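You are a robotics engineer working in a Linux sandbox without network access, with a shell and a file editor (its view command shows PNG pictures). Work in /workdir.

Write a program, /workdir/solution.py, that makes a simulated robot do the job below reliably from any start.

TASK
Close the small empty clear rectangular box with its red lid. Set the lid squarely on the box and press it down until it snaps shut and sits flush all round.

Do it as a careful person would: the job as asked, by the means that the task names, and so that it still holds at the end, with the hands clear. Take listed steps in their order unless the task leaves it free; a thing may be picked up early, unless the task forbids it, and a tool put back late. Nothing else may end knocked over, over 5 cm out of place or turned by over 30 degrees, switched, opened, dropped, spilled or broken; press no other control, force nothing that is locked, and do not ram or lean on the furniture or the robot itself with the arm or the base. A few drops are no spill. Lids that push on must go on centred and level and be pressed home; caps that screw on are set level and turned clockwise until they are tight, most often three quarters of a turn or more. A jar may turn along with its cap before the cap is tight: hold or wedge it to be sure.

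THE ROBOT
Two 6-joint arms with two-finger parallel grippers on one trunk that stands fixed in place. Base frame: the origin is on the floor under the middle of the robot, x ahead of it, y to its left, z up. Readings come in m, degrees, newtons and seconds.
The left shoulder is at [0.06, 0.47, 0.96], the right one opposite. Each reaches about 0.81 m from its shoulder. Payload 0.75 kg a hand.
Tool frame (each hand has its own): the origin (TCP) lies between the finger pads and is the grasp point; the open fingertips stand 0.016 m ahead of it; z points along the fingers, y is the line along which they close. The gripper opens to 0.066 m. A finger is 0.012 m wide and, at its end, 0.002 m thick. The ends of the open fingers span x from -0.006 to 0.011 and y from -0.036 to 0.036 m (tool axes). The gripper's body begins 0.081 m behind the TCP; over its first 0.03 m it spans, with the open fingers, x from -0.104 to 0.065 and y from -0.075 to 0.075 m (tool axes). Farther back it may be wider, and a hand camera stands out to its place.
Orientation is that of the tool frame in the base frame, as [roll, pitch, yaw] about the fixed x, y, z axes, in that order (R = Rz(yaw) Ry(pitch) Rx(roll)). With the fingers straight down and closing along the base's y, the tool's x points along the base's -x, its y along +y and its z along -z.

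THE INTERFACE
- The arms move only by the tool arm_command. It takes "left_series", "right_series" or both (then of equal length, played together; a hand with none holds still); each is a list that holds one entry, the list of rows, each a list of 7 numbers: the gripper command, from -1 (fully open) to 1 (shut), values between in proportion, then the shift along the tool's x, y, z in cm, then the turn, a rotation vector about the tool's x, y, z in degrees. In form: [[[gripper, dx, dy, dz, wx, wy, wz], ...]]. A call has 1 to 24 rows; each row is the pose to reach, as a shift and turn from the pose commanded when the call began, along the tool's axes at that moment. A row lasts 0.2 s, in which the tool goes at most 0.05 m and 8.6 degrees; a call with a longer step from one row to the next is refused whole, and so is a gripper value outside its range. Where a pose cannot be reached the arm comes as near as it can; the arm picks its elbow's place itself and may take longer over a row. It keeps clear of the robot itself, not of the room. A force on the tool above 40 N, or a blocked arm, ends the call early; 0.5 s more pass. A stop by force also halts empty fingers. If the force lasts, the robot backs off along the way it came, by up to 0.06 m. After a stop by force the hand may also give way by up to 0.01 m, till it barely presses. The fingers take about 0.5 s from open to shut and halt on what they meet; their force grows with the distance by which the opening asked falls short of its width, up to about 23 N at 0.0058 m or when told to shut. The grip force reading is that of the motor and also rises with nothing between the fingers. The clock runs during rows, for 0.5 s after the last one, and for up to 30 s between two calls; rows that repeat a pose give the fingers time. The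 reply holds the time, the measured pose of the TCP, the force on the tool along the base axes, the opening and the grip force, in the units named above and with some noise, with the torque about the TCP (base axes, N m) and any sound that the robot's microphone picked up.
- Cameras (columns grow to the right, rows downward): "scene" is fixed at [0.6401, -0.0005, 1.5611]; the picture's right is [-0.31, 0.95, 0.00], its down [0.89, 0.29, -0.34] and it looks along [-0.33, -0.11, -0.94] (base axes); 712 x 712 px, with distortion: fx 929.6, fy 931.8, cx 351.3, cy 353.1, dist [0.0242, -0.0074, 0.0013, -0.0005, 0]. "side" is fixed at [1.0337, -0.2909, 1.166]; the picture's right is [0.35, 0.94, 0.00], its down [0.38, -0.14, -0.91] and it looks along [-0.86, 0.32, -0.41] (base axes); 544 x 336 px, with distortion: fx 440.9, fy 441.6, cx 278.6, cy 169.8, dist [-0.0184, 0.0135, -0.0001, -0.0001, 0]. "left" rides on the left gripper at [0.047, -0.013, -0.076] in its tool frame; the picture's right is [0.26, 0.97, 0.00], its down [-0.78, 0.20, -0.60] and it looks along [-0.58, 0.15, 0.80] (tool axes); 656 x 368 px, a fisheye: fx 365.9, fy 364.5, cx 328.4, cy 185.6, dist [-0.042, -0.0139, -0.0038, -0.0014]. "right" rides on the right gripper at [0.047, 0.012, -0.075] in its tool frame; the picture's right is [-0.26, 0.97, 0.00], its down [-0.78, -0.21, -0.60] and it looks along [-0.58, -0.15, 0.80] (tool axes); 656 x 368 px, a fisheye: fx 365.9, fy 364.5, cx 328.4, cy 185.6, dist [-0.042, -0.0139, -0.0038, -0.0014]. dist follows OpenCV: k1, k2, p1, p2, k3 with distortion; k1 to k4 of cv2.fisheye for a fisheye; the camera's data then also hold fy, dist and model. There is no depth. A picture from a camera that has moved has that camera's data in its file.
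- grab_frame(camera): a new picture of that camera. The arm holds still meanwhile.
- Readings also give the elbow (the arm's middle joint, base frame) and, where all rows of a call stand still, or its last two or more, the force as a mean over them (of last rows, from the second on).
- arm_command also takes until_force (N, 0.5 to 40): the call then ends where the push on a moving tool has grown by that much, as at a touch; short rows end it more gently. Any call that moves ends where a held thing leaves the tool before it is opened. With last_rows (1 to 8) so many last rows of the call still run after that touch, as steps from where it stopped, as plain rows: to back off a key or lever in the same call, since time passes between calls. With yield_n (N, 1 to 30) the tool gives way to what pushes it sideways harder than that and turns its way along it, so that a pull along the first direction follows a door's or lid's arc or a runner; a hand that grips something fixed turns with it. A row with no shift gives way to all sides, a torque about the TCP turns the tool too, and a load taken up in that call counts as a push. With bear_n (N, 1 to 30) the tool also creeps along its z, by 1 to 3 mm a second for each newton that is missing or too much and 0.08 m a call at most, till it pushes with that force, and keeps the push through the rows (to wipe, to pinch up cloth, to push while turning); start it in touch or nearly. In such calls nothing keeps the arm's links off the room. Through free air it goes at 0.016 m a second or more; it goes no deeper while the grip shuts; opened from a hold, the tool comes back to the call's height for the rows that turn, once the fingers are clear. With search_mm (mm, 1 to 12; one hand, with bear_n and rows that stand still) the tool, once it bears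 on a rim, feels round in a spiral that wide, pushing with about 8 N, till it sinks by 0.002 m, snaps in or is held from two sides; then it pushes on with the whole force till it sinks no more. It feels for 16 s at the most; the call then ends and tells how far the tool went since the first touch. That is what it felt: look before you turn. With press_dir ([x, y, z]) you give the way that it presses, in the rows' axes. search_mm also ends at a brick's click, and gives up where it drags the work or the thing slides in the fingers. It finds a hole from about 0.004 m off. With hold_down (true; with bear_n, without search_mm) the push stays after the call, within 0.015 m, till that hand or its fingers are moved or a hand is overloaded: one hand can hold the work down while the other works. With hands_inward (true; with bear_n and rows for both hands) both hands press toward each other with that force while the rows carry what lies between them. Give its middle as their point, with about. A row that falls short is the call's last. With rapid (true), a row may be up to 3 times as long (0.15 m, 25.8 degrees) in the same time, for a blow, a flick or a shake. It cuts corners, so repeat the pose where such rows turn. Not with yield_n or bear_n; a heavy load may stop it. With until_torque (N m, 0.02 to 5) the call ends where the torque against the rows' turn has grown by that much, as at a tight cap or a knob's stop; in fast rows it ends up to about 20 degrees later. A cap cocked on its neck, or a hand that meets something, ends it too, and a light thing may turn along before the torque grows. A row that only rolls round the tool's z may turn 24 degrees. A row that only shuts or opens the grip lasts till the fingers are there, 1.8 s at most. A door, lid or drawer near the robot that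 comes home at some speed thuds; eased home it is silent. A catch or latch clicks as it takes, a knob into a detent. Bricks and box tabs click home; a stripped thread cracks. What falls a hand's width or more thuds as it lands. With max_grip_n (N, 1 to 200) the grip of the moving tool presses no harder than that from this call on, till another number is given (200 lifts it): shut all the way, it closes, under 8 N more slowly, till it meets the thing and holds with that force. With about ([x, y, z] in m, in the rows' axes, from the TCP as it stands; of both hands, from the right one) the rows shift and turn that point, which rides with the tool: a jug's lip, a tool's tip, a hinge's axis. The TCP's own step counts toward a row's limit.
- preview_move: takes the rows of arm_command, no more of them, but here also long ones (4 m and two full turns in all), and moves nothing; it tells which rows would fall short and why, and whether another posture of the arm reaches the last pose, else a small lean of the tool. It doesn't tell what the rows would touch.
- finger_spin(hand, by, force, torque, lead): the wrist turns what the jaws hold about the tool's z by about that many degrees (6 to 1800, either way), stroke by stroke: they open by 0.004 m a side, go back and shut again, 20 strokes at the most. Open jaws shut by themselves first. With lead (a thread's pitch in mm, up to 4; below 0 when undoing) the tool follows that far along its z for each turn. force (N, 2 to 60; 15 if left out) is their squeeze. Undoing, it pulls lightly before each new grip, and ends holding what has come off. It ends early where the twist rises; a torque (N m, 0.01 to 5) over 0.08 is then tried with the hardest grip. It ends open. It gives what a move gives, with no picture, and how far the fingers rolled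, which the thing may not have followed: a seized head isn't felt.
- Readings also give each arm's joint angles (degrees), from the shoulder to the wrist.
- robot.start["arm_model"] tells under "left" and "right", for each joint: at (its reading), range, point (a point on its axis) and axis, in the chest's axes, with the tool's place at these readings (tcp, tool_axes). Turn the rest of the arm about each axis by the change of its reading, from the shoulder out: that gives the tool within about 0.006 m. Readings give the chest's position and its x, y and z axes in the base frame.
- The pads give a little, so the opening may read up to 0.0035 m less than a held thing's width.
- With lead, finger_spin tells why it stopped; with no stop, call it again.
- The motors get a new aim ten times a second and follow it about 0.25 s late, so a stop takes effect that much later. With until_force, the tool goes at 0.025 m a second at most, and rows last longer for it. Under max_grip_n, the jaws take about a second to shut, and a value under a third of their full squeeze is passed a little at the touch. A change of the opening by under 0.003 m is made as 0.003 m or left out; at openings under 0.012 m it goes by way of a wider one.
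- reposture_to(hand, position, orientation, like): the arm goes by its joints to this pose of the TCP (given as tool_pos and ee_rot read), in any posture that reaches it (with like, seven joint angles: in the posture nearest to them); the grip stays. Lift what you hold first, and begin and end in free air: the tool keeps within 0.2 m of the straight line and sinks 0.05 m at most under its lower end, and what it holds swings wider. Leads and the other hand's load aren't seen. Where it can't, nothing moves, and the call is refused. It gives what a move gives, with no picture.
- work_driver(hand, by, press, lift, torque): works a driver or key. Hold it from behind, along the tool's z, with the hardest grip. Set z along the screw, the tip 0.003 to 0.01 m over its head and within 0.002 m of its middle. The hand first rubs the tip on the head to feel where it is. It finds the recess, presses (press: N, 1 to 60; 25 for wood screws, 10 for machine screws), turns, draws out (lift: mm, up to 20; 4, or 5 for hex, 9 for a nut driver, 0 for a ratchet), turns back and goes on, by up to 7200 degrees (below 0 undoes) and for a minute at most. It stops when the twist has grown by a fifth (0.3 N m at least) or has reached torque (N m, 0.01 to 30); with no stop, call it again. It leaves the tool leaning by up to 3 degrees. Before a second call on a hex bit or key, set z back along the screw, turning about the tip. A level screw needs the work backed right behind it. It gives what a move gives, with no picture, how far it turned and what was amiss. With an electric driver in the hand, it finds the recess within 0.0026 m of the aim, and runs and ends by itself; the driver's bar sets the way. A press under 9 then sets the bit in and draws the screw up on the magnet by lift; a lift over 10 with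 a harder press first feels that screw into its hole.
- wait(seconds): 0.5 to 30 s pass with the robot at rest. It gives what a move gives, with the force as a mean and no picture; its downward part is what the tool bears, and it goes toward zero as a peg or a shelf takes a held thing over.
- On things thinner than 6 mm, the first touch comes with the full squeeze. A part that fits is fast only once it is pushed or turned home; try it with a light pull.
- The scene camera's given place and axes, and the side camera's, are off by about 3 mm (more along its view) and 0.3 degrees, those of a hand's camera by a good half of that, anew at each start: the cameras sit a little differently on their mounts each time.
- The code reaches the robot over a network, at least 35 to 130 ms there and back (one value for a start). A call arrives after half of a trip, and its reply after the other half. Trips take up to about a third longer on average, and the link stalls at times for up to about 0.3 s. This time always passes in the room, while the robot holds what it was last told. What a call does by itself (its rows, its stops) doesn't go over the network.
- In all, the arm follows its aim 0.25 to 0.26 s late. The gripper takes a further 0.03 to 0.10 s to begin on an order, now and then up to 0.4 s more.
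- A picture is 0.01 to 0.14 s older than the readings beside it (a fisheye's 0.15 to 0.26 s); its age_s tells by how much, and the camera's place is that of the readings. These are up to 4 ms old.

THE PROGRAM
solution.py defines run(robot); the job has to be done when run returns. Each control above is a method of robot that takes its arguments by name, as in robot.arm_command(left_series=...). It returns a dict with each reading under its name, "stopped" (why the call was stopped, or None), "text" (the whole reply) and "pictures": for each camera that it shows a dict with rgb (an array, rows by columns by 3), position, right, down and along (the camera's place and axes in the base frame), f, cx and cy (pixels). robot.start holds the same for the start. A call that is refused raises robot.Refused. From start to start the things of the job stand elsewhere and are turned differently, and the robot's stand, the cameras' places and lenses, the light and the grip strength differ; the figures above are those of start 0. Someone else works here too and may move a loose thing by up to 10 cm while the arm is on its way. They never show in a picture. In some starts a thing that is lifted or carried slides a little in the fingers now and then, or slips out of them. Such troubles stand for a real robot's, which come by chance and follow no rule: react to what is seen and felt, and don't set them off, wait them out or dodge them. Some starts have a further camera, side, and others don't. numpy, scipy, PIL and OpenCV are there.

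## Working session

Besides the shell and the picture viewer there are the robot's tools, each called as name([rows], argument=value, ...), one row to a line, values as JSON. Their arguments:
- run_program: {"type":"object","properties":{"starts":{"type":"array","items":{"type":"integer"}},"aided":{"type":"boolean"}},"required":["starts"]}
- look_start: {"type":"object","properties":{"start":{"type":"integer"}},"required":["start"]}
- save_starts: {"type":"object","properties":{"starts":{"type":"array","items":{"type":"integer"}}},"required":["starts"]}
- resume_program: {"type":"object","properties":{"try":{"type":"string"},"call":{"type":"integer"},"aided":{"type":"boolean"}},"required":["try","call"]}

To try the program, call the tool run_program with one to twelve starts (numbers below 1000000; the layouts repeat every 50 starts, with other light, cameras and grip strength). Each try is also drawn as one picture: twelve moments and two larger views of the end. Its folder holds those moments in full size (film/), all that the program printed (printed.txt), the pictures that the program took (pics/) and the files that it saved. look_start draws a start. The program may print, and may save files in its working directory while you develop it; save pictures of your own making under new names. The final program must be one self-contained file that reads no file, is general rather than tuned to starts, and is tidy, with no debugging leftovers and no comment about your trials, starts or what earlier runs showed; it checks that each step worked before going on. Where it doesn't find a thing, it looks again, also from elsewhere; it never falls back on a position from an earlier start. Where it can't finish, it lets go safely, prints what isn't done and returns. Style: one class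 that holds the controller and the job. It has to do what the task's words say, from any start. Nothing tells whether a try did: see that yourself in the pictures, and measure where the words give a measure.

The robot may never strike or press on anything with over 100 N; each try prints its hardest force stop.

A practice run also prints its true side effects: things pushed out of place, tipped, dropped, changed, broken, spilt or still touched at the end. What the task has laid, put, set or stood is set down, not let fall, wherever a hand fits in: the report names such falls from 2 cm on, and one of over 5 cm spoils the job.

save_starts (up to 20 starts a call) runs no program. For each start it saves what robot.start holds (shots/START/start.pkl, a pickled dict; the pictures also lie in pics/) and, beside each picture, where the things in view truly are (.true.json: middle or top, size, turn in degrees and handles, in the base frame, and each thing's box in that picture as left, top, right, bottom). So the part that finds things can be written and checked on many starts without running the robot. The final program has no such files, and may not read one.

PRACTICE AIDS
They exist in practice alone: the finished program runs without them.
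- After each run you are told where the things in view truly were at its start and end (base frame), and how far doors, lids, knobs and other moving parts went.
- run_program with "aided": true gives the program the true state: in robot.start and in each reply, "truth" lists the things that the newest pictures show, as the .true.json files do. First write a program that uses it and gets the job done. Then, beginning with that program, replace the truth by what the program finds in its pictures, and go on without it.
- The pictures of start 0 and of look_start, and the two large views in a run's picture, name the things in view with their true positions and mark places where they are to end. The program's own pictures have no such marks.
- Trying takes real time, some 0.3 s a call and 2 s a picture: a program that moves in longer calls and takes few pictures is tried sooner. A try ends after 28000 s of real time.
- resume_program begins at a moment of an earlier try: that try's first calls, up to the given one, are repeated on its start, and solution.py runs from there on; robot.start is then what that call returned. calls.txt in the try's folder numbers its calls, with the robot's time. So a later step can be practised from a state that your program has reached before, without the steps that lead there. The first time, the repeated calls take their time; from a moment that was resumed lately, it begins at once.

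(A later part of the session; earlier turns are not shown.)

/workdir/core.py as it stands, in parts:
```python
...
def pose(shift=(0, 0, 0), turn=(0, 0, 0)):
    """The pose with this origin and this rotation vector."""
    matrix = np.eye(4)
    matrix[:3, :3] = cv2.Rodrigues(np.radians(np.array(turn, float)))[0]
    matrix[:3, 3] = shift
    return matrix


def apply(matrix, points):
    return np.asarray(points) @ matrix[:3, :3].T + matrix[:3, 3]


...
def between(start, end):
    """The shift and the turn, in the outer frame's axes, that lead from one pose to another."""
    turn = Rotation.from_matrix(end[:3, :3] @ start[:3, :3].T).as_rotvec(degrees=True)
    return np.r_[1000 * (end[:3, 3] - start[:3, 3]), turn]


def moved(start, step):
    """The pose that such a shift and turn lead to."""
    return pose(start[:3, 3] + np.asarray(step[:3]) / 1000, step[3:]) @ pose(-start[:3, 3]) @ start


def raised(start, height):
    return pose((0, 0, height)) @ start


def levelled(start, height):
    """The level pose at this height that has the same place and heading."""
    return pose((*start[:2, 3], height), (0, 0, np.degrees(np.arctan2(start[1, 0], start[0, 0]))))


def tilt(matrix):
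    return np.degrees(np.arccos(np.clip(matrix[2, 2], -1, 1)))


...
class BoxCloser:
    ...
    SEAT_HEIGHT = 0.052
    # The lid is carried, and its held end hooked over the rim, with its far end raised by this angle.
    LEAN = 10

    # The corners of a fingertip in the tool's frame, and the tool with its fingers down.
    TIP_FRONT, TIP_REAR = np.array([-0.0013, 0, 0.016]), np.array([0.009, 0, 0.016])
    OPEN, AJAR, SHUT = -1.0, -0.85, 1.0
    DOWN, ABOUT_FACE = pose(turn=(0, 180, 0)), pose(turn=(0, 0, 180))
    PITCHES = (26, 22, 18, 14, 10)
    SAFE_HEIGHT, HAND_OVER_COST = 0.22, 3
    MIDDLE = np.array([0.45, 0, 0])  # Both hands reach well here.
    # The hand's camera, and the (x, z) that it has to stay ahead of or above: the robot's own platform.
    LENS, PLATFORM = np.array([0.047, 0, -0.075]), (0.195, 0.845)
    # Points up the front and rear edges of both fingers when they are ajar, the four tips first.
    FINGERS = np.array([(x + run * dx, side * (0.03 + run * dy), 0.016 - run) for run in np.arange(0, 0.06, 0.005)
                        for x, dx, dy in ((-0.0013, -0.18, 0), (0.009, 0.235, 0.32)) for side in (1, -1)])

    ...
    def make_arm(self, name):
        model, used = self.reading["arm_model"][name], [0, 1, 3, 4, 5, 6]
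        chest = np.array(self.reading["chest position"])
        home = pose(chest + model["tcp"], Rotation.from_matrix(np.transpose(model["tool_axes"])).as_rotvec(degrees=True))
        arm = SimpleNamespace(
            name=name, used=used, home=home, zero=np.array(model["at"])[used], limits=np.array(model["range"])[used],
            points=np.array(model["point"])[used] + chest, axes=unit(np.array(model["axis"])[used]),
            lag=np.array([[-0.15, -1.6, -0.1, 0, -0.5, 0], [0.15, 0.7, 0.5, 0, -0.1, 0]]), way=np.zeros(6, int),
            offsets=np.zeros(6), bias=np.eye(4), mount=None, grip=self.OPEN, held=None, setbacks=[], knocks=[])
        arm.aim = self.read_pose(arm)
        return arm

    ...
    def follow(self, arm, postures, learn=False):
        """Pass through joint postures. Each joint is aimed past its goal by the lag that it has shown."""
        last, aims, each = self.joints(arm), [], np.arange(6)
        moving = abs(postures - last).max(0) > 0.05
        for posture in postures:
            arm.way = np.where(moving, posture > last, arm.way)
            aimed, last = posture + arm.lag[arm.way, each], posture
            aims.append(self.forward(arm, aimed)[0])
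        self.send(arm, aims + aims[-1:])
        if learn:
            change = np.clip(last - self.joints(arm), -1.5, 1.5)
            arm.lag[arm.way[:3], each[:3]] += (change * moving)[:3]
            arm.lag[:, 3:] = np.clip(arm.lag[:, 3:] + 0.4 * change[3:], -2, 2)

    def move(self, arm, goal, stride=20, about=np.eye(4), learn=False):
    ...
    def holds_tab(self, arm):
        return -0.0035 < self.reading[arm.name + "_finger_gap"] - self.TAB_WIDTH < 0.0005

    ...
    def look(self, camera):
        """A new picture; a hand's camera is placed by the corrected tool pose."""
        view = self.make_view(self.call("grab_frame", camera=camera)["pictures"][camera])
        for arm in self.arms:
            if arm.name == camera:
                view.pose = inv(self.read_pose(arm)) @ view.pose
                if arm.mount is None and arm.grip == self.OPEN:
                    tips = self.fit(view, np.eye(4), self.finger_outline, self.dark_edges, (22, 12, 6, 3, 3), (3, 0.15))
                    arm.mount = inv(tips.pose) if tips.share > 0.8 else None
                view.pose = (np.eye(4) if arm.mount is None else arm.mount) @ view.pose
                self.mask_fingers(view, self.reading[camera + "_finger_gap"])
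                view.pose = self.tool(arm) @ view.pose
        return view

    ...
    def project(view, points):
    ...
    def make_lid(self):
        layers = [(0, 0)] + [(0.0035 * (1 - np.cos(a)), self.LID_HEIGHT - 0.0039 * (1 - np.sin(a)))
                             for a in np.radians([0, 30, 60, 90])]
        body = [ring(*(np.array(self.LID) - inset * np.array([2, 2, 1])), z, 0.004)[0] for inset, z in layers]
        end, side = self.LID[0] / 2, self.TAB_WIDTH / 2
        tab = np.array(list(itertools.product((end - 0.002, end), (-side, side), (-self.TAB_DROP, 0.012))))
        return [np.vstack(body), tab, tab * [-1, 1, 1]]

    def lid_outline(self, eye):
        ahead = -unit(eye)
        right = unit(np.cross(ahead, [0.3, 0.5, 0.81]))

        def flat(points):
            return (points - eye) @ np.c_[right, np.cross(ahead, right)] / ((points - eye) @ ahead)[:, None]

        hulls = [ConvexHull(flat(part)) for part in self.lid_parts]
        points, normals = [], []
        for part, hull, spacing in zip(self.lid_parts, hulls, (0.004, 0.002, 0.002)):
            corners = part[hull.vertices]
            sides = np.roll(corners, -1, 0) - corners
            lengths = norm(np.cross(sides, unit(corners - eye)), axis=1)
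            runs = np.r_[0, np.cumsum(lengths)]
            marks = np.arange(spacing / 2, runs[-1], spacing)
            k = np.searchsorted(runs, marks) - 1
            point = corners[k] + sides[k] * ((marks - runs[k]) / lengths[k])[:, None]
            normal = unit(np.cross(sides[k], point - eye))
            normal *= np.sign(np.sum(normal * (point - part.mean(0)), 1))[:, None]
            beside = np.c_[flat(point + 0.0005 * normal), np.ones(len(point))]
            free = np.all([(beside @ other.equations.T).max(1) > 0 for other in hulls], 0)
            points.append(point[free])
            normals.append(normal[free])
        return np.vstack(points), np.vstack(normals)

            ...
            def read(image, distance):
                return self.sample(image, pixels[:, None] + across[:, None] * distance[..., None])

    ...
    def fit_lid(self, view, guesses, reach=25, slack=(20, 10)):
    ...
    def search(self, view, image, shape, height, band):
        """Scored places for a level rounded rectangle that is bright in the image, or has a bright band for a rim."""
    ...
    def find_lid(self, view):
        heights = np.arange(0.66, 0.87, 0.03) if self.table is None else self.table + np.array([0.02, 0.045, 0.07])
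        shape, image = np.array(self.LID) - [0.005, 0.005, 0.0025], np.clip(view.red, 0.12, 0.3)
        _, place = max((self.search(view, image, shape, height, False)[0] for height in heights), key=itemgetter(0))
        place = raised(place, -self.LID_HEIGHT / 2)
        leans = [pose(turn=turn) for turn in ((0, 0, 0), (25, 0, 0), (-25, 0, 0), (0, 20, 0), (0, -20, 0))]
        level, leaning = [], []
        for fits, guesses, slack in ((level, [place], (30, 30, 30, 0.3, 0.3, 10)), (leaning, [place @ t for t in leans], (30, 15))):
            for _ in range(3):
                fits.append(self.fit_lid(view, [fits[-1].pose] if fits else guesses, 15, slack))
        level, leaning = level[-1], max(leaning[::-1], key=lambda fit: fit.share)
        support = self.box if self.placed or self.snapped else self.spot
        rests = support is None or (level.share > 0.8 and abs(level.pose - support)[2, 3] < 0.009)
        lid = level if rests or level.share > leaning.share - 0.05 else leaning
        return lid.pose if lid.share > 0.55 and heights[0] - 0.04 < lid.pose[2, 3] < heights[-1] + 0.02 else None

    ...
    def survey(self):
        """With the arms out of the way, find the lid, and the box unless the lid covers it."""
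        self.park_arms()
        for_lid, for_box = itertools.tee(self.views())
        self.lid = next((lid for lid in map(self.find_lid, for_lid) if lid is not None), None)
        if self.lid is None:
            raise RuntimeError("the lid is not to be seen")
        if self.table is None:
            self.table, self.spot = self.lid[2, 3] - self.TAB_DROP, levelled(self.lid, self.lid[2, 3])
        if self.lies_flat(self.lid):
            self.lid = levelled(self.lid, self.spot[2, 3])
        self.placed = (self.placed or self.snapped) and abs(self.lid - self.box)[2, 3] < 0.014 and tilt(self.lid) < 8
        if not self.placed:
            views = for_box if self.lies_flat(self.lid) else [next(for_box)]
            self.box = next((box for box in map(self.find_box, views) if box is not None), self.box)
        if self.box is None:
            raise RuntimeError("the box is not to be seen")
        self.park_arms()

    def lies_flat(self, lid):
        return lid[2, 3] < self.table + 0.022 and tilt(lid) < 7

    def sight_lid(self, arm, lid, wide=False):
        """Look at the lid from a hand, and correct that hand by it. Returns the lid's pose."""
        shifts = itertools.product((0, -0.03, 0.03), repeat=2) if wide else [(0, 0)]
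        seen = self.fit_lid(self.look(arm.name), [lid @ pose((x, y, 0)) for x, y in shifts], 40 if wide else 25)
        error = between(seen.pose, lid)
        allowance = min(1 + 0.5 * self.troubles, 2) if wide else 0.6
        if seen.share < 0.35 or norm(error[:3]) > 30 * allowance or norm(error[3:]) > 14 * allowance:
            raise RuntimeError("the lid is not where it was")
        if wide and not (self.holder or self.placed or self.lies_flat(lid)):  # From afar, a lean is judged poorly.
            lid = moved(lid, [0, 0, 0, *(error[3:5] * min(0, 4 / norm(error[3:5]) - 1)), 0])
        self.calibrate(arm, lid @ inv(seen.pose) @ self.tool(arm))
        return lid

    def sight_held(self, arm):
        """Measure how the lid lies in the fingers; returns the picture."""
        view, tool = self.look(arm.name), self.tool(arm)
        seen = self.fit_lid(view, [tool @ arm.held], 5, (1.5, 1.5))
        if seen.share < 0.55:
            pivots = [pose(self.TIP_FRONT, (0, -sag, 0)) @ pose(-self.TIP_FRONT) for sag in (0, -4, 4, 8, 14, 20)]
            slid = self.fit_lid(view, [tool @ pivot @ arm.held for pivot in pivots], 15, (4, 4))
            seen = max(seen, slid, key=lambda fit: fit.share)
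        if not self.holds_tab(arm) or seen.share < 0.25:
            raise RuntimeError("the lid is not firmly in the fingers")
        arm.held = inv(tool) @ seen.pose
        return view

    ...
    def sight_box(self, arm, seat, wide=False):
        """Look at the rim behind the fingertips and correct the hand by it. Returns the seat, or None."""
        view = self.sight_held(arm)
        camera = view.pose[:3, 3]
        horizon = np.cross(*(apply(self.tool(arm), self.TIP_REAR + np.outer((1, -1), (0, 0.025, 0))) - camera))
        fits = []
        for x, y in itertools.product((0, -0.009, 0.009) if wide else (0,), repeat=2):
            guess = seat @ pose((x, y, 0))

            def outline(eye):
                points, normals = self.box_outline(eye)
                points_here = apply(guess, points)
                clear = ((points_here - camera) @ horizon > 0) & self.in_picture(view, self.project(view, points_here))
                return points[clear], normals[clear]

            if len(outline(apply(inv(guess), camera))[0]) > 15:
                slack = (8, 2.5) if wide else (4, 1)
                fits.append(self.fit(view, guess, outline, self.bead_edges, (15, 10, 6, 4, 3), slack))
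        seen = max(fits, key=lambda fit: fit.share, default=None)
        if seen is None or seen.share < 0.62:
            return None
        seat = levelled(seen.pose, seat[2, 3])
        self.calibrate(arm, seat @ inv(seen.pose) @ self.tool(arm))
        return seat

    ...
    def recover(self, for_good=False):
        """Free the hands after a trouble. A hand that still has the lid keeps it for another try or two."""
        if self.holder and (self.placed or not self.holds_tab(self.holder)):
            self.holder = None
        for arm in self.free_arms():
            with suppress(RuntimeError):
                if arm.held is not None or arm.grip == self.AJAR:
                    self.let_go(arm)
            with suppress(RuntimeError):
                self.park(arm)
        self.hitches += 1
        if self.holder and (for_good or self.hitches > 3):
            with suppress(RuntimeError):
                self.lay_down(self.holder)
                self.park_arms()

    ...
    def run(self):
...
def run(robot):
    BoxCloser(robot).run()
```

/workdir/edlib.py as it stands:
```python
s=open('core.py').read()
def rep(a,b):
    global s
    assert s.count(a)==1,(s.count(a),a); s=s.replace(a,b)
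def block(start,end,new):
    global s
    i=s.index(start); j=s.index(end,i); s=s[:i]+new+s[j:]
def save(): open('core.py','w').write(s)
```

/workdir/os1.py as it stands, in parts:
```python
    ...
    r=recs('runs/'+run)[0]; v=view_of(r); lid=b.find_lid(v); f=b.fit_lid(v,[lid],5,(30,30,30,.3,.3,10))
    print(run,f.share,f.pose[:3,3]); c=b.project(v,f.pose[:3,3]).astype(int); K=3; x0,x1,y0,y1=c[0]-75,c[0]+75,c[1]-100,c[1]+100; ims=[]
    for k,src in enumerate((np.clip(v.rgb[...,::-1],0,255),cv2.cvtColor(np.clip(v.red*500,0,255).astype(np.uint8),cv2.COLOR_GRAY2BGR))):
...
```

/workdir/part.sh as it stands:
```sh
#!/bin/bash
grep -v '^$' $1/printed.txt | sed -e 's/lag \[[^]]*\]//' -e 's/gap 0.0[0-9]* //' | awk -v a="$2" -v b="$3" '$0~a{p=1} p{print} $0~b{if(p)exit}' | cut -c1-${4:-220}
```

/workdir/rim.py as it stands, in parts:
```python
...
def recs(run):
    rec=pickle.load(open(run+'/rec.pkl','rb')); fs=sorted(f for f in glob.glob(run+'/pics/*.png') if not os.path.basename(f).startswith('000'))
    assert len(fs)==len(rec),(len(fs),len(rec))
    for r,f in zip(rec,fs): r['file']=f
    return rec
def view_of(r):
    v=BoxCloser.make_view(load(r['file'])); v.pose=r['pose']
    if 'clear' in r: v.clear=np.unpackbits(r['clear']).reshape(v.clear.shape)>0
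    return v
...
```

```bash
cd /workdir && grep -E '^    (9[0-9]|15[0-9]|16[0-9]|17[0-3]) l err' runs/028_start212/printed.txt | sed -e 's/gap 0.0[0-9]* //' | cut -c1-170; python3 - <<'EOF'
import re,glob,numpy as np
np.set_printoptions(precision=2,suppress=True,linewidth=200)
L=[];T=[]
for r in sorted(glob.glob('runs/02[678]_*')):
    t=open(r+'/printed.txt').read()
    m=re.search(r'lid (?:right|left) share \S+ \[.*?\] rpy \[(.*?)\]',t)
    if m: T.append(np.hypot(*np.array(m.group(1).split(),float)[:2]))
    if 'Not done' in t: continue
    L+= [np.array(m.split(),float) for m in re.findall(r'lag \[(.*?)\]',t)]
L=np.array(L); print(L.shape)
for q in (0,1,5,50,95,99,100): print(q,np.percentile(L,q,axis=0))
print(np.sort(T))
EOF
python3 os1.py 024_start28 028_start200 027_start177
```

```text
    90 l err [-0.7  0.2 -0.8  0.2  0.   0.3] q [  35.   21.  127.   88.   25. -123.] F [2.7, -4.3, 2.1] lag [-0.33  0.1  -1.28  0.65 -0.22  0.27] 
    92 l err [-1.8  0.7  0.8  0.4  0.1 -0.1] q [  37.   24.  125.   91.   24. -125.] F [-8.4, 7.5, 7.0] lag [-0.33 -0.07 -1.28  1.03 -0.42  0.27] 
    94 l err [ 3.5 -8.2 14.1 -1.8 -1.3 -0.4] q [  36.   25.  125.   99.   26. -135.] F [-4.5, 0.0, 20.4] lag [-0.7  -0.07 -1.28  2.49 -0.42  0.73] 
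    95 l err [ 4.3 -7.1 13.5 -1.9 -1.1  0.1] q [  36.   25.  125.  100.   26. -135.] F [-5.9, 0.2, 31.9] lag [-0.88 -0.07 -1.28  3.86 -0.42  1.07] 
    96 l err [ 4.   1.7  6.4 -1.1 -0.2  0.4] q [  35.   26.  126.   99.   26. -135.] F [-5.0, 8.3, 38.1] lag [ 0.01 -0.07 -1.28  4.63 -0.42  0.91] 
    97 l err [ 2.3  3.7 11.6 -0.2  0.7  0.6] q [  35.   28.  126.   99.   26. -135.] F [8.3, -6.8, -9.5] lag [ 0.01 -0.07 -1.28  4.63 -0.42  0.91] 
    99 l err [ 1.8  3.4 10.4 -0.3 -1.7  0.1] q [ 34.   3. 122.  53.  33. -84.] F [-1.5, -1.8, -7.9] lag [ 0.01 -0.07 -1.28  4.63 -0.42  0.91]  box [0.363, 0.045, 0.75] -9
    150 l err [ 1.1 -1.6  1.4 -0.3 -0.2 -0.2] q [  27.   36.   98.   57.   46. -112.] F [5.5, -3.4, -8.6] lag [ 0.01  0.31 -0.26  2.03 -0.66  0.02] 
    152 l err [-0.3  1.7 -1.5  0.2 -0.  -0. ] q [  28.   38.   97.   59.   44. -113.] F [-11.6, 7.6, 6.9] lag [ 0.01  0.42 -0.26  1.99 -0.86  0.02] 
    154 l err [-0.4 -0.   0.1  0.1  0.2 -0.1] q [  28.   40.   97.   61.   43. -116.] F [3.1, -0.8, 5.3] lag [ 0.02  0.42 -0.26  1.95 -0.86  0.15] 
    155 l err [ 3.6 -2.1  8.7 -0.7 -0.2  0.3] q [  27.   42.   97.   63.   43. -118.] F [-10.6, 8.1, 13.8] lag [ 0.02  0.42 -0.26  2.7  -0.49  0.15] 
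    156 l err [ 3.8 -2.9  7.7 -1.  -0.1  1. ] q [  27.   42.   97.   64.   42. -118.] F [-1.8, 4.6, 16.8] lag [ 0.02  0.49 -0.26  3.36 -0.49  0.26] 
    157 l err [ 3.6 -3.2  6.7 -0.9 -0.4  0.9] q [  28.   42.   97.   64.   42. -118.] F [4.7, 2.2, 19.9] lag [ 0.02  0.43 -0.26  3.95 -0.49  0.33] 
    158 l err [ 6.9  2.4  8.6 -0.7 -0.8  0.7] q [  28.   43.   95.   63.   42. -118.] F [-9.8, 15.4, 29.5] lag [ 0.02  0.43 -0.26  3.95 -0.49  0.33]  box [0.43, 0.031, 0.
    159 l err [ 8.  -1.1  9.6 -1.1 -1.1  0.1] q [ 33.  42.  91.  42.  39. -96.] F [-7.9, 12.4, 28.2] lag [ 0.02  0.43 -0.26  3.95 -0.49  0.33]  box [0.431, 0.022, 0.751] 
    162 l err [-3.6  5.5 -2.1 -2.5 -3.5  0.7] q [  30.   37.   99.   49.   35. -107.] F [12.5, -9.0, -10.5] lag [ 0.02  0.43 -0.26  3.95 -0.49  0.33]  box [0.433, 0.021, 
    163 l err [-8.  13.8 -1.1 -2.4 -3.9  0.9] q [ 29.  17. 102.  40.  44. -94.] F [-1.0, 0.0, -10.3] lag [ 0.02  0.43 -0.26  3.95 -0.49  0.33]  box [0.433, 0.021, 0.75] -
    164 l err [-19.1  18.5 -21.4  -3.3  -4.3   0.4] q [ -3. -22. 124.   4.  74.  -3.] F [13.0, 0.3, 1.0] lag [ 0.02  0.43 -0.26  3.95 -0.49  0.33]  box [0.433, 0.021, 0.7
    166 l err [ -9.7  11.6 -21.1  -0.9  -2.    0.6] q [ 31.  23.  94.  25.  54. -79.] F [-13.0, 8.9, 0.2] lag [ 0.02  0.43 -0.26  3.95 -0.49  0.33]  box [0.433, 0.021, 0.
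    167 l err [ -8.2   8.  -20.2  -1.3  -2.3   0.2] q [ 31.  30.  97.  29.  44. -86.] F [-12.6, 7.3, 2.9] lag [ 0.02  0.43 -0.26  3.95 -0.49  0.33]  box [0.433, 0.021, 0.
    169 l err [ -6.6   7.8 -19.1  -1.1  -2.    0.5] q [ 30.  36.  98.  42.  37. -98.] F [-12.4, 5.2, 3.8] lag [ 0.37  0.43 -0.26  3.75 -1.99  0.33] 
    170 l err [ -3.2   4.9 -11.1  -1.7  -2.8   0.1] q [ 30.  36.  98.  42.  38. -98.] F [-11.5, 7.9, 4.2] lag [ 0.37  0.78 -0.26  4.2  -3.49  0.33] 
    171 l err [ 1.  -2.5 -8.  -2.1 -2.9 -0.3] q [ 30.  36.  96.  42.  39. -98.] F [-13.0, 7.9, 3.3] lag [ 0.37  0.74 -0.26  3.98 -4.99  0.33] 
    172 l err [ 9.2 -8.4 21.7 -4.  -5.3  0.2] q [ 30.  33.  95.  42.  39. -97.] F [-3.3, 1.5, -9.0] lag [ 0.37  0.74  1.24  3.98 -6.49  0.33] 
    173 l err [13.4 -9.4  9.9 -3.5 -4.4  0. ] q [ 30.  36.  94.  41.  40. -97.] F [-14.9, 7.1, 2.6] lag [ 0.52  0.74  1.24  4.53 -6.66  0.33] 
(1656, 6)
0 [-0.36 -0.21 -2.76 -0.27 -0.9  -0.4 ]
1 [-0.32 -0.14 -2.55 -0.07 -0.66 -0.1 ]
5 [-0.29 -0.03 -2.26  0.14 -0.53  0.08]
50 [-0.15  0.15 -1.6   0.58 -0.13  0.5 ]
95 [-0.02  0.26 -1.27  0.87  0.24  0.86]
99 [ 0.09  0.34 -1.    1.07  0.96  1.05]
100 [ 0.1   0.44 -1.    1.09  1.01  1.35]
[0.28 0.51 0.51 0.64 0.67 0.85 1.   1.3  1.49 1.65 1.71 1.84 1.9  1.9  1.98 2.01 2.05 2.06 2.15 2.19 2.19 2.7  2.76 2.82 3.14 3.19 3.26 3.44 3.64 3.76 4.36 4.77 5.08 5.7  5.7 ]
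024_start28 0.875 [ 0.52 -0.1   0.75]
028_start200 0.7125 [ 0.6  -0.17  0.73]
027_start177 0.7309941520467836 [ 0.53 -0.11  0.73]Traceback (most recent call last):
  File "/workdir/os1.py", line 20, in <module>
    cv2.imwrite('v/a.png',np.hstack(o))
                          ~~~~~~~~~^^^
    return _nx.concatenate(arrs, 1, dtype=dtype, casting=casting)
           ~~~~~~~~~~~~~~~^^^^^^^^^^^^^^^^^^^^^^^^^^^^^^^^^^^^^^^
ValueError: all the input array dimensions except for the concatenation axis must match exactly, but along dimension 0, the array at index 0 has size 1200 and the array at index 1 has size 996
```

View /workdir/v/a.png

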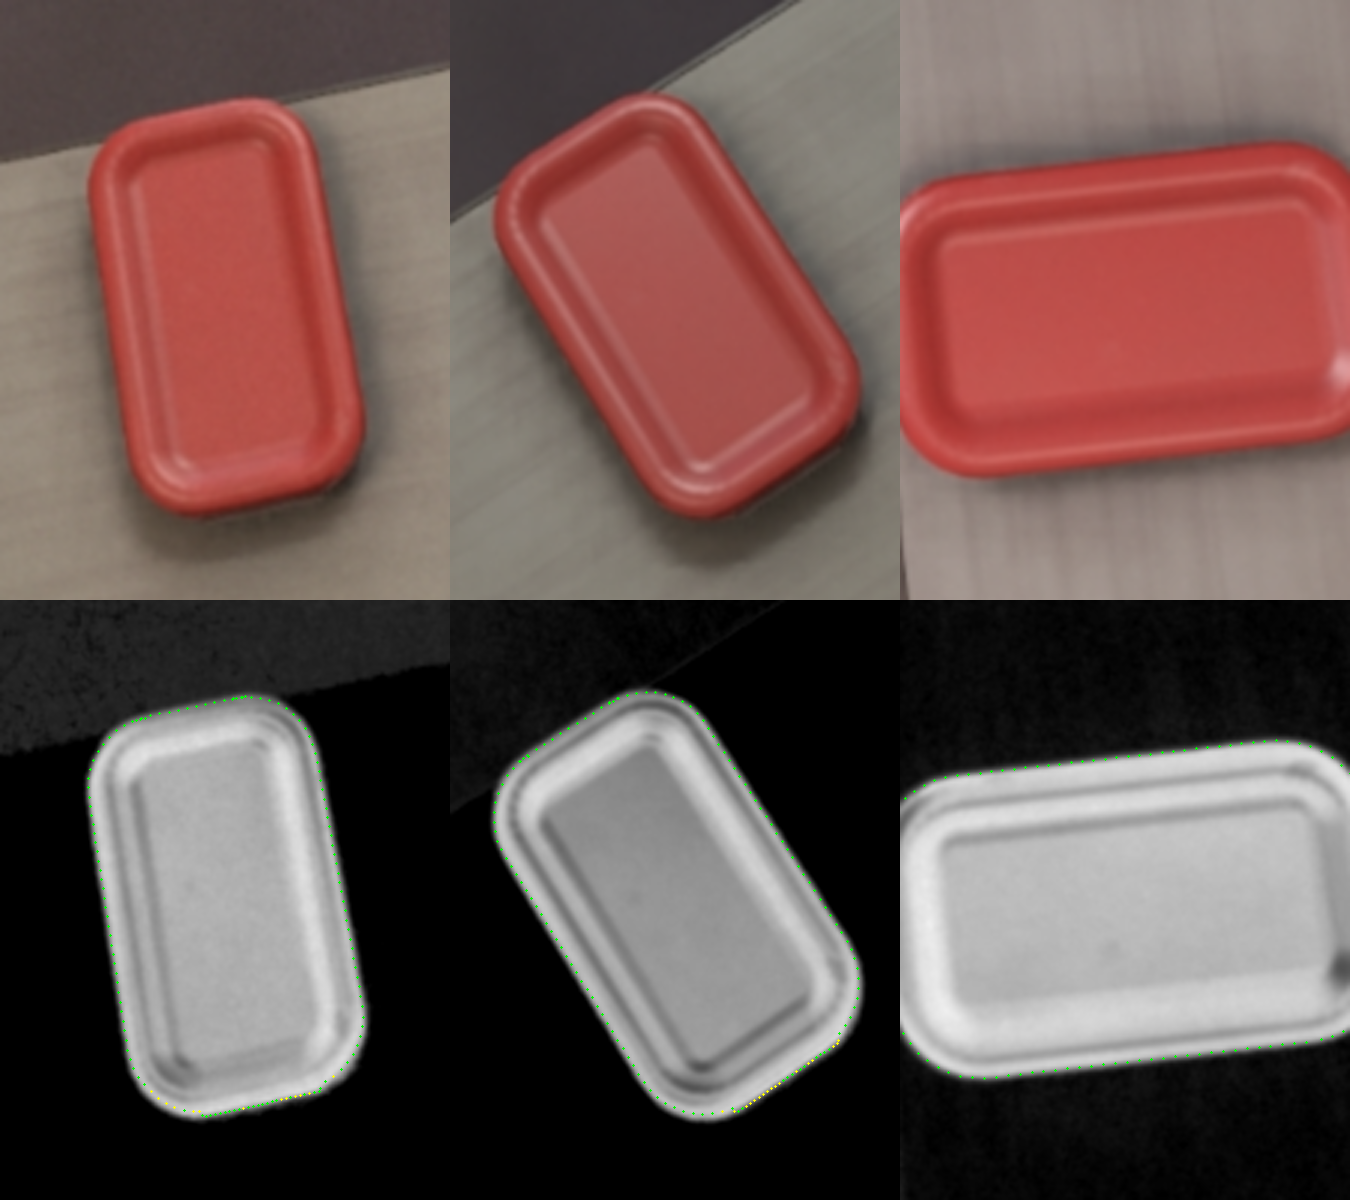

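```bash
cd /workdir && sed -i 's/c=b.project(v,f.pose\[:3,3\]).astype(int); K=3; x0,x1,y0,y1=c\[0\]-75,c\[0\]+75,c\[1\]-100,c\[1\]+100/c=np.clip(b.project(v,f.pose[:3,3]).astype(int),112,np.array(v.clear.shape[::-1])-112); K=2; x0,x1,y0,y1=c[0]-112,c[0]+112,c[1]-112,c[1]+112/' os1.py && python3 os1.py 024_start28 028_start200 027_start177; grep -m8 'lid scene' runs/024_start28/printed.txt | cut -c1-150
```

```text
024_start28 0.875 [ 0.52 -0.1   0.75]
028_start200 0.7125 [ 0.6  -0.17  0.73]
027_start177 0.7309941520467836 [ 0.53 -0.11  0.73]
  [3] lid scene share 0.87 [ 0.5215 -0.1029  0.7498] rpy [ 0.8 -0.3 45.5] d [  9.5  -8.9 -21.7   0.8   0.4   0.5]  box [0.418, 0.185, 0.75] -42.0 t0
  [3] lid scene share 0.98 [ 0.5318 -0.1081  0.7305] rpy [-0.8 -0.2 45.1] d [ 19.8 -14.1 -41.   -0.4  -0.7   0.1]  box [0.418, 0.185, 0.75] -42.0 t0
  [3] lid scene share 0.87 [ 0.5206 -0.1023  0.7513] rpy [ 1.5 -0.6 45.5] d [-0.9  0.6  1.5  0.7  0.3  0. ]  box [0.418, 0.185, 0.75] -42.0 t0
  [3] lid scene share 0.98 [ 0.5318 -0.1082  0.7305] rpy [-0.8 -0.3 45.1] d [ 0.  -0.  -0.1  0.  -0.   0. ]  box [0.418, 0.185, 0.75] -42.0 t0
  [3] lid scene share 0.87 [ 0.5204 -0.1021  0.7518] rpy [ 2.1 -0.8 45.6] d [-0.2  0.2  0.5  0.6  0.2  0.1]  box [0.418, 0.185, 0.75] -42.0 t0
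  [3] lid scene share 0.98 [ 0.5318 -0.1082  0.7304] rpy [-0.9 -0.1 45. ] d [ 0.1 -0.  -0.1 -0.1  0.1 -0.1]  box [0.418, 0.185, 0.75] -42.0 t0
  [25] lid scene share 0.97 [0.4497 0.0026 0.8443] rpy [ -0.7 -10.2  99.6] d [-2.1  3.8  4.9  0.7 -0.5  0.8]  box [0.418, 0.185, 0.75] -42.0 t0 lid [0
  [55] lid scene share 0.58 [0.4194 0.1818 0.8514] rpy [  0.4 -11.  -41.9] d [-1.3  3.7  4.6 -0.3 -0.9 -0.1]  box [0.418, 0.185, 0.75] -42.0 t0 lid [0
```

View /workdir/v/a.png

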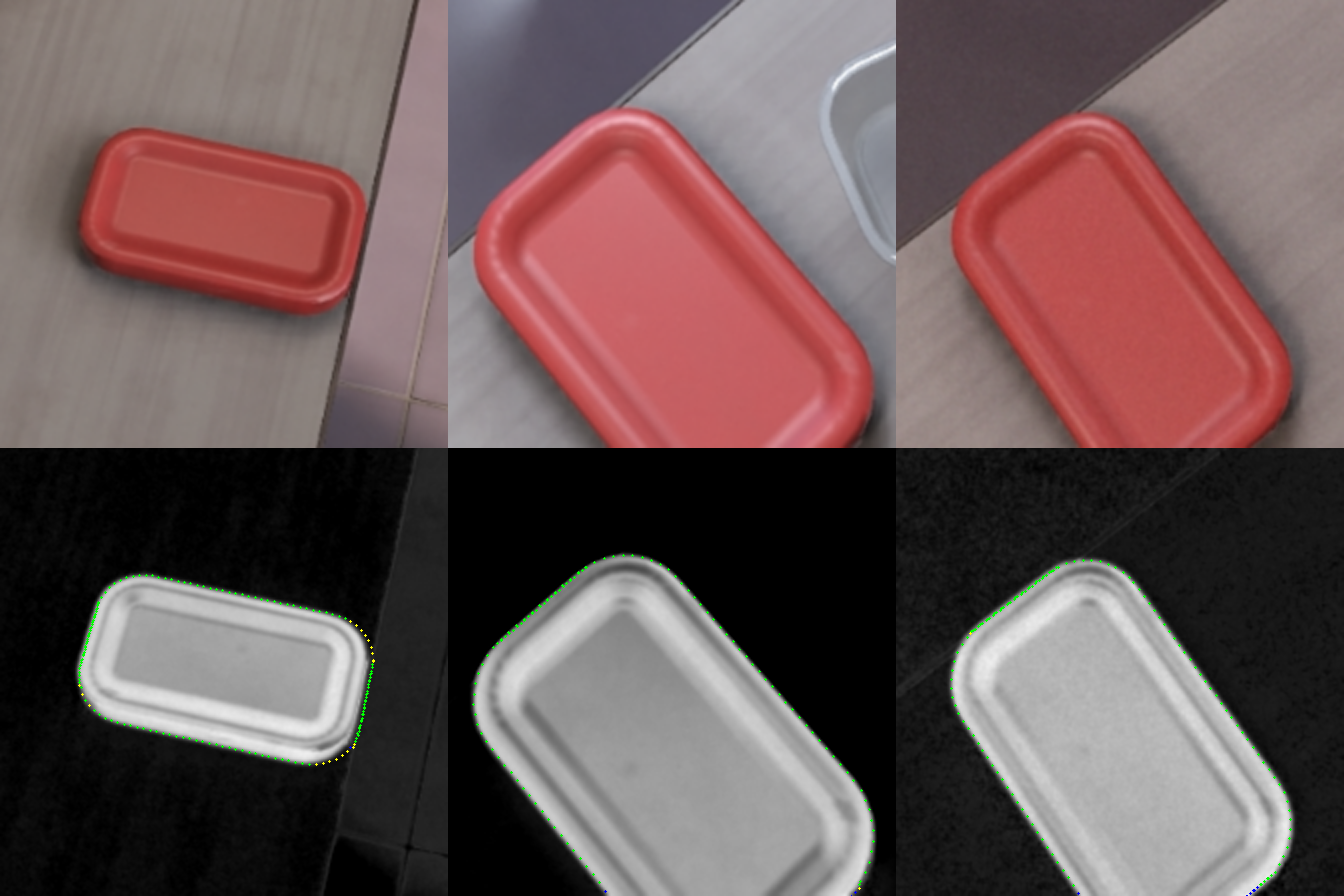

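```bash
cd /workdir && cat > ed14.py <<'EOF'
from edlib import *
# tabs from afar
rep('''            free = np.all([(beside @ other.equations.T).max(1) > 0 for other in hulls], 0)
''','''            free = np.all([(beside @ other.equations.T).max(1) > 0 for other in hulls], 0)
            free &= (point[:, 2] > -1e-4) | (norm(eye) < 0.45)  # From high above, the tabs look dark rather than red.
''')
block('        level, leaning = [], []\n','        support = self.box if','''        leaning = self.fit_lid(view, [place @ lean for lean in leans], 15, (30, 15))
        leaning = self.fit_lid(view, [leaning.pose], 15, (30, 15))
        level = SimpleNamespace(pose=place)
        for _ in range(2):
            guesses = [levelled(fit.pose, fit.pose[2, 3]) for fit in (level, leaning)]
            level = self.fit_lid(view, guesses, 15, (30, 30, 30, 0.3, 0.3, 10))
''')
# lag
rep('''    PITCHES = (26''','''    # How far each joint stops short of its aim, going down and going up, and how much that may differ.
    LAG, LAG_RANGE = np.array([[-0.15, -1.6, -0.1, 0, -0.5, 0], [0.15, 0.7, 0.5, 0, -0.1, 0]]), (0.5, 1.3, 1.2, 2, 2, 2)
    PITCHES = (26''')
rep('''            lag=np.array([[-0.15, -1.6, -0.1, 0, -0.5, 0], [0.15, 0.7, 0.5, 0, -0.1, 0]]), way=np.zeros(6, int),
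            offsets=np.zeros(6), bias=np.eye(4), mount=None, grip=self.OPEN, held=None, setbacks=[], knocks=[])''',
'''            lag=self.LAG.copy(), way=np.zeros(6, int), offsets=np.zeros(6), bias=np.eye(4), mount=None,
            grip=self.OPEN, held=None, setbacks=[], knocks=[])''')
rep('''            arm.lag[:, 3:] = np.clip(arm.lag[:, 3:] + 0.4 * change[3:], -2, 2)
''','''            arm.lag[:, 3:] += 0.4 * change[3:]
            arm.lag = np.clip(arm.lag, self.LAG - self.LAG_RANGE, self.LAG + self.LAG_RANGE)
''')
rep('''        if self.holder and (self.placed or not self.holds_tab(self.holder)):
''','''        for arm in self.arms:
            arm.lag = self.LAG.copy()
        if self.holder and (self.placed or not self.holds_tab(self.holder)):
''')
# placed
rep("abs(self.lid - self.box)[2, 3] < 0.014 and tilt(self.lid) < 8","(self.box - self.lid)[2, 3] < 0.016 and tilt(self.lid) < 8")
# revise
block('        if wide and not (self.holder or self.placed or self.lies_flat(lid)):','        self.calibrate(arm, lid @ inv(seen.pose)','''        if wide and not (self.holder or self.placed):
            lid = self.revise(lid, seen.pose)
''')
rep('''    def sight_held(self, arm):''','''    def revise(self, lid, seen):
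        """From afar, heights and leans are judged poorly: they may differ only so much from what a hand sees."""
        gap, limits = between(lid, seen)[2:5], np.array([5, 4, 4])
        excess = gap - np.clip(gap, -limits, limits)
        if self.lies_flat(lid) and tilt(seen) < 10:
            rise, excess[1:] = excess[0] / 1000, 0
            self.table, self.spot, self.box = self.table + rise, raised(self.spot, rise), raised(self.box, rise)
        return moved(lid, [0, 0, *excess, 0])

    def sight_held(self, arm):''')
rep('''        for x, y in itertools.product((0, -0.009, 0.009) if wide else (0,), repeat=2):
            guess = seat @ pose((x, y, 0))
''','''        shifts = itertools.product((0, -0.009, 0.009), (0, -0.009, 0.009), (0, -0.014, 0.014)) if wide else [(0, 0, 0)]
        for shift in shifts:
            guess = seat @ pose(shift)
''')
save()
EOF
python3 ed14.py && cat > t42.py <<'EOF'
"""first scene fit, and wide rim fits, on recorded runs"""
from rim import *
from multiprocessing import Pool
import time
class B(BoxCloser):
    def __init__(s): s.lid_parts=s.make_lid(); s.table=s.spot=s.box=None; s.placed=s.snapped=False
    def sight_held(s,arm): return s.v
    def tool(s,arm): return s.T
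    def calibrate(s,arm,tool): pass
    def fit(s,*a): f=super().fit(*a); s.fits.append(f); return f
def one(run):
    cv2.setNumThreads(1)
    try: rec=recs(run)
    except Exception: return None
    b=B(); b.fits=[]; lid=b.find_lid(view_of(rec[0])); o=f'{run[5:]:13s} z {1000*(lid[2,3]-0.73):5.1f}'
    for r in rec:
        if r.get('wide'):
            b.v=view_of(r); b.T=r['tools'][r['cam']]; b.fits=[]; t=time.process_time(); b.sight_box(None,r['seat'],True)
            if b.fits:
                f=max(b.fits,key=lambda f:f.share); g=max(b.fits[::3],key=lambda f:f.share)
                o+=f"\n     [{r['n']}] {f.share:.2f} {between(r['seat'],f.pose).round(0)} | flat {g.share:.2f} {between(g.pose,f.pose).round(0)} {time.process_time()-t:.1f}s"
    return o
if __name__=='__main__':
    with Pool(2) as p:
        for o in p.imap(one,sorted(glob.glob('runs/02[4678]_*'))):
            if o: print(o,flush=True)
EOF
time python3 t42.py | paste -sd' ' | sed 's/ 02/\n02/g; s/  */ /g'
```

```text
024_start14 z -4.7 [80] 0.95 [-1. -0. 2. 0. 0. 0.] | flat 0.95 [0. 0. 0. 0. 0. 0.] 0.1s
024_start17 z -0.7
024_start19 z -4.6 [83] 0.97 [-2. 0. 4. -1. -3. 1.] | flat 0.95 [-0. 0. 2. -0. -1. 0.] 0.1s [120] 1.00 [11. 0. 1. -1. -4. 1.] | flat 1.00 [0. 0. 0. 0. 0. 0.] 0.1s
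024_start25 z -5.1 [34] 1.00 [ 3. -1. 2. 0. -2. 1.] | flat 0.98 [-0. 0. 2. 1. -1. 0.] 0.1s
024_start28 z 1.7 [57] 0.88 [ 2. -0. 1. 1. 3. -0.] | flat 0.88 [0. 0. 0. 0. 0. 0.] 0.1s
024_start7 z 1.0 [32] 0.95 [-0. -1. 8. -1. -1. -1.] | flat 0.92 [ 0. -0. 0. 0. -0. -0.] 0.1s
026_start101 z -2.0 [29] 0.94 [ 2. -2. 3. 0. 1. -1.] | flat 0.92 [-0. -0. 2. 1. 1. 0.] 0.1s
026_start105 z -3.8 [28] 0.95 [-5. 1. 2. -0. 2. -0.] | flat 0.95 [0. 0. 0. 0. 0. 0.] 0.1s
026_start108 z -2.0 [57] 0.95 [-2. -3. 2. -2. 1. -1.] | flat 0.94 [-0. -1. 0. -0. 0. -1.] 0.1s
026_start110 z 1.8 [34] 1.00 [ 1. -3. 6. 1. 0. 1.] | flat 0.97 [-0. -0. 2. 1. 0. 0.] 0.1s
026_start114 z -7.1
026_start115 z -7.6 [65] 0.85 [-1. 4. 1. -0. -1. -0.] | flat 0.85 [0. 0. 0. 0. 0. 0.] 0.1s [104] 1.00 [ 8. 3. 4. -0. -1. -2.] | flat 0.94 [-0. -2. -0. -2. 0. -1.] 0.1s
026_start117 z 4.7 [55] 0.93 [-2. 3. 1. 2. 1. 0.] | flat 0.93 [0. 0. 0. 0. 0. 0.] 0.1s
026_start118 z -1.7 [58] 0.89 [-1. -0. 4. -1. 1. -0.] | flat 0.84 [ 0. -0. 0. -0. -0. -0.] 0.1s
026_start120 z -5.1 [55] 1.00 [ 2. 1. 8. 1. -2. 1.] | flat 0.97 [ 0. 1. 1. 1. -1. 1.] 0.1s
026_start122 z -7.1 [105] 0.86 [-3. 0. -2. -0. 1. -0.] | flat 0.82 [-1. -1. -2. -1. 2. -1.] 0.1s
026_start127 z -0.9 [37] 0.95 [-1. 2. 4. 2. 1. -2.] | flat 0.95 [0. 0. 0. 0. 0. 0.] 0.1s
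026_start128 z 1.6 [64] 0.98 [-2. 0. 5. -0. -1. 1.] | flat 0.96 [ 0. 0. 1. -0. -1. 0.] 0.1s
027_start153 z -2.5 [55] 1.00 [ 3. 3. 3. 1. -1. 1.] | flat 0.91 [-1. -1. 4. -2. -2. -1.] 0.1s
027_start156 z 6.3 [56] 1.00 [ 1. -3. -0. -2. 0. 0.] | flat 1.00 [0. 0. 0. 0. 0. 0.] 0.1s
027_start157 z 0.2 [34] 0.97 [-1. -1. 13. 1. -1. -0.] | flat 0.95 [-1. 0. 4. 2. -0. 0.] 0.1s
027_start159 z -6.5 [36] 0.97 [-1. 3. -0. 1. 0. 1.] | flat 0.96 [ 0. -0. 2. 1. -1. -0.] 0.1s
027_start164 z -9.8 [66] 1.00 [0. 1. 4. 0. 0. 0.] | flat 1.00 [ 0. 0. 1. 0. -0. 0.] 0.1s
027_start165 z -6.8 [59] 0.97 [ -1. 3. -26. -1. 1. -1.] | flat 0.44 [ 7. -9. -20. -3. 4. -1.] 0.1s [72] 0.96 [ -8. 8. -23. -1. 2. -1.] | flat 0.34 [ 1. -6. -19. -3. 3. -1.] 0.1s [107] 0.98 [ 6. -4. 6. -3. -4. 0.] | flat 0.98 [0. 0. 0. 0. 0. 0.] 0.1s
027_start169 z -4.3 [53] 0.97 [ 2. 1. 2. 2. -1. 1.] | flat 0.97 [0. 0. 0. 0. 0. 0.] 0.1s
027_start172 z -3.9 [82] 0.90 [-12. -3. 4. -3. 4. -1.] | flat 0.90 [0. 0. 0. 0. 0. 0.] 0.1s [117] 0.70 [-8. -6. 25. 0. 3. -0.] | flat 0.35 [ 10. -19. 13. 2. 4. -1.] 0.1s [130] 0.97 [ 4. -2. 17. 0. 1. 1.] | flat 0.43 [-15. 11. 17. 2. 0. 3.] 0.2s [142] 1.00 [ 4. -2. 17. 0. 1. 0.] | flat 0.55 [-3. 3. 10. 1. -1. 2.] 0.1s
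027_start173 z -1.5 [28] 1.00 [-1. -0. 7. 0. -1. -0.] | flat 0.94 [ 0. -0. 2. 1. -1. -0.] 0.1s
027_start174 z -5.0 [34] 1.00 [ 2. -2. 6. -0. -1. -1.] | flat 0.97 [ 1. -0. 2. 1. -1. -1.] 0.2s
027_start176 z -1.8 [30] 1.00 [ 2. 2. 7. 2. -2. 0.] | flat 1.00 [0. 0. 0. 0. 0. 0.] 0.1s
027_start177 z -2.0 [31] 1.00 [ 0. 0. 6. 2. 1. -1.] | flat 0.96 [ 0. 0. 1. 0. 0. -0.] 0.1s
028_start172 z -3.9 [59] 0.97 [ 2. 1. 11. 2. -2. 1.] | flat 0.96 [ 1. 2. 2. 1. -2. 2.] 0.1s
028_start173 z -1.5 [29] 1.00 [ 0. -0. 6. 1. -2. -0.] | flat 0.94 [-0. -0. 4. 1. -2. -0.] 0.2s
028_start200 z -4.3 [57] 0.92 [ 1. -1. 7. -2. -2. 1.] | flat 0.92 [0. 0. 0. 0. 0. 0.] 0.1s
028_start202 z 1.8 [33] 1.00 [-2. -0. 4. -0. 1. 0.] | flat 1.00 [0. 0. 0. 0. 0. 0.] 0.2s
028_start204 z 2.1 [29] 1.00 [-4. 0. -2. 0. 1. 1.] | flat 1.00 [0. 0. 0. 0. 0. 0.] 0.2s
028_start209 z -4.9 [33] 0.97 [-1. -1. 4. 1. -1. -1.] | flat 0.95 [ 2. -0. 2. 1. -2. -2.] 0.1s
028_start211 z -0.6 [31] 0.98 [-1. 2. -3. -1. -0. -0.] | flat 0.98 [0. 0. 0. 0. 0. 0.] 0.2s
028_start212 z -15.4 [31] 1.00 [-2. -3. 14. 1. 0. -0.] | flat 1.00 [-1. -1. 2. 1. 1. 1.] 0.1s [67] 0.63 [ 6. 4. 18. -1. -0. -1.] | flat 0.44 [-6. 7. 14. -0. 0. 0.] 0.1s [79] 0.66 [ 3. -2. 18. -0. -0. -1.] | flat 0.50 [-0. 8. 18. -3. -3. 2.] 0.1s [91] 0.65 [ 4. -1. 18. 1. -0. -2.] | flat 0.25 [ 5. -3. 8. 2. 2. 1.] 0.2s [138] 0.68 [ 4. -4. 15. 0. -1. -0.] | flat 0.62 [-3. 11. 14. 1. 0. 0.] 0.1s [151] 0.52 [-3. -3. 20. 2. 1. 1.] | flat 0.27 [-8. 4. 14. 4. 2. -2.] 0.1s
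028_start213 z -2.9 [29] 0.95 [-1. 0. 4. -0. 0. 0.] | flat 0.95 [0. 0. 0. 0. 0. 0.] 0.1s
028_start216 z 0.6 [29] 0.97 [-1. -1. 3. 1. -2. -1.] | flat 0.96 [ 1. -0. 3. 1. -2. -1.] 0.1s
028_start221 z -1.4 [30] 0.82 [-0. 0. 1. 1. 1. 0.] | flat 0.80 [-0. 0. 1. 1. 0. -0.] 0.1s
028_start229 z -1.5 [33] 0.90 [ 1. -2. 8. -3. 0. 0.] | flat 0.90 [0. 0. 0. 0. 0. 0.] 0.1s
real	0m43.028s
user	1m22.078s
sys	0m1.239s
```

```bash
cd /workdir && cat > ob2.py <<'EOF'
"""overlay rim fits: ob2.py run:n,n"""
from t42 import *
import sys
class C(B):
    def bead_edges(s,*a):
        o,f=super().bead_edges(*a); s.of=(o,f); return o,f
    def fit(s,view,guess,outline,*a):
        f=super().fit(view,guess,outline,*a); f.of=s.of; f.P,f.N=outline(apply(inv(f.pose),view.pose[:3,3])); return f
o=[]; b=C()
for a in sys.argv[1:]:
    run,ns=a.split(':'); ns=[int(x) for x in ns.split(',')]
    for r in recs('runs/'+run):
        if r['n'] in ns:
            b.v=v=view_of(r); b.T=r['tools'][r['cam']]; b.fits=[]; b.sight_box(None,r['seat'],True)
            f=max(b.fits,key=lambda f:f.share); print(run,r['n'],f.share,len(f.P))
            K=2; x0,x1,y0,y1=170,490,0,220; ims=[]
            for k,src in enumerate((255*(np.clip(v.rgb[...,::-1],0,255)/255)**0.7,cv2.cvtColor(np.clip((v.blue-np.median(v.blue[:150,200:450]))*250+128,0,255).astype(np.uint8),cv2.COLOR_GRAY2BGR))):
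                im=cv2.resize(src[y0:y1,x0:x1].astype(np.uint8),None,fx=K,fy=K,interpolation=cv2.INTER_CUBIC)
                for j,p in enumerate(b.project(v,apply(f.pose,f.P))):
                    j=min(j,len(f.of[0])-1); c=(0,255,0) if f.of[1][j] and abs(f.of[0][j])<1 else (0,255,255) if f.of[1][j] else (255,0,0)
                    if k: cv2.circle(im,tuple(np.round((p-[x0,y0]+0.5)*K-0.5).astype(int)),2,c,-1)
                ims.append(im)
            o.append(np.hstack(ims))
cv2.imwrite('v/a.png',np.vstack(o))
EOF
python3 ob2.py 028_start212:67,151 028_start221:30
```

```text
028_start212 67 0.6285714285714286 36
028_start212 151 0.5185185185185185 31
028_start221 30 0.8181818181818182 56
```

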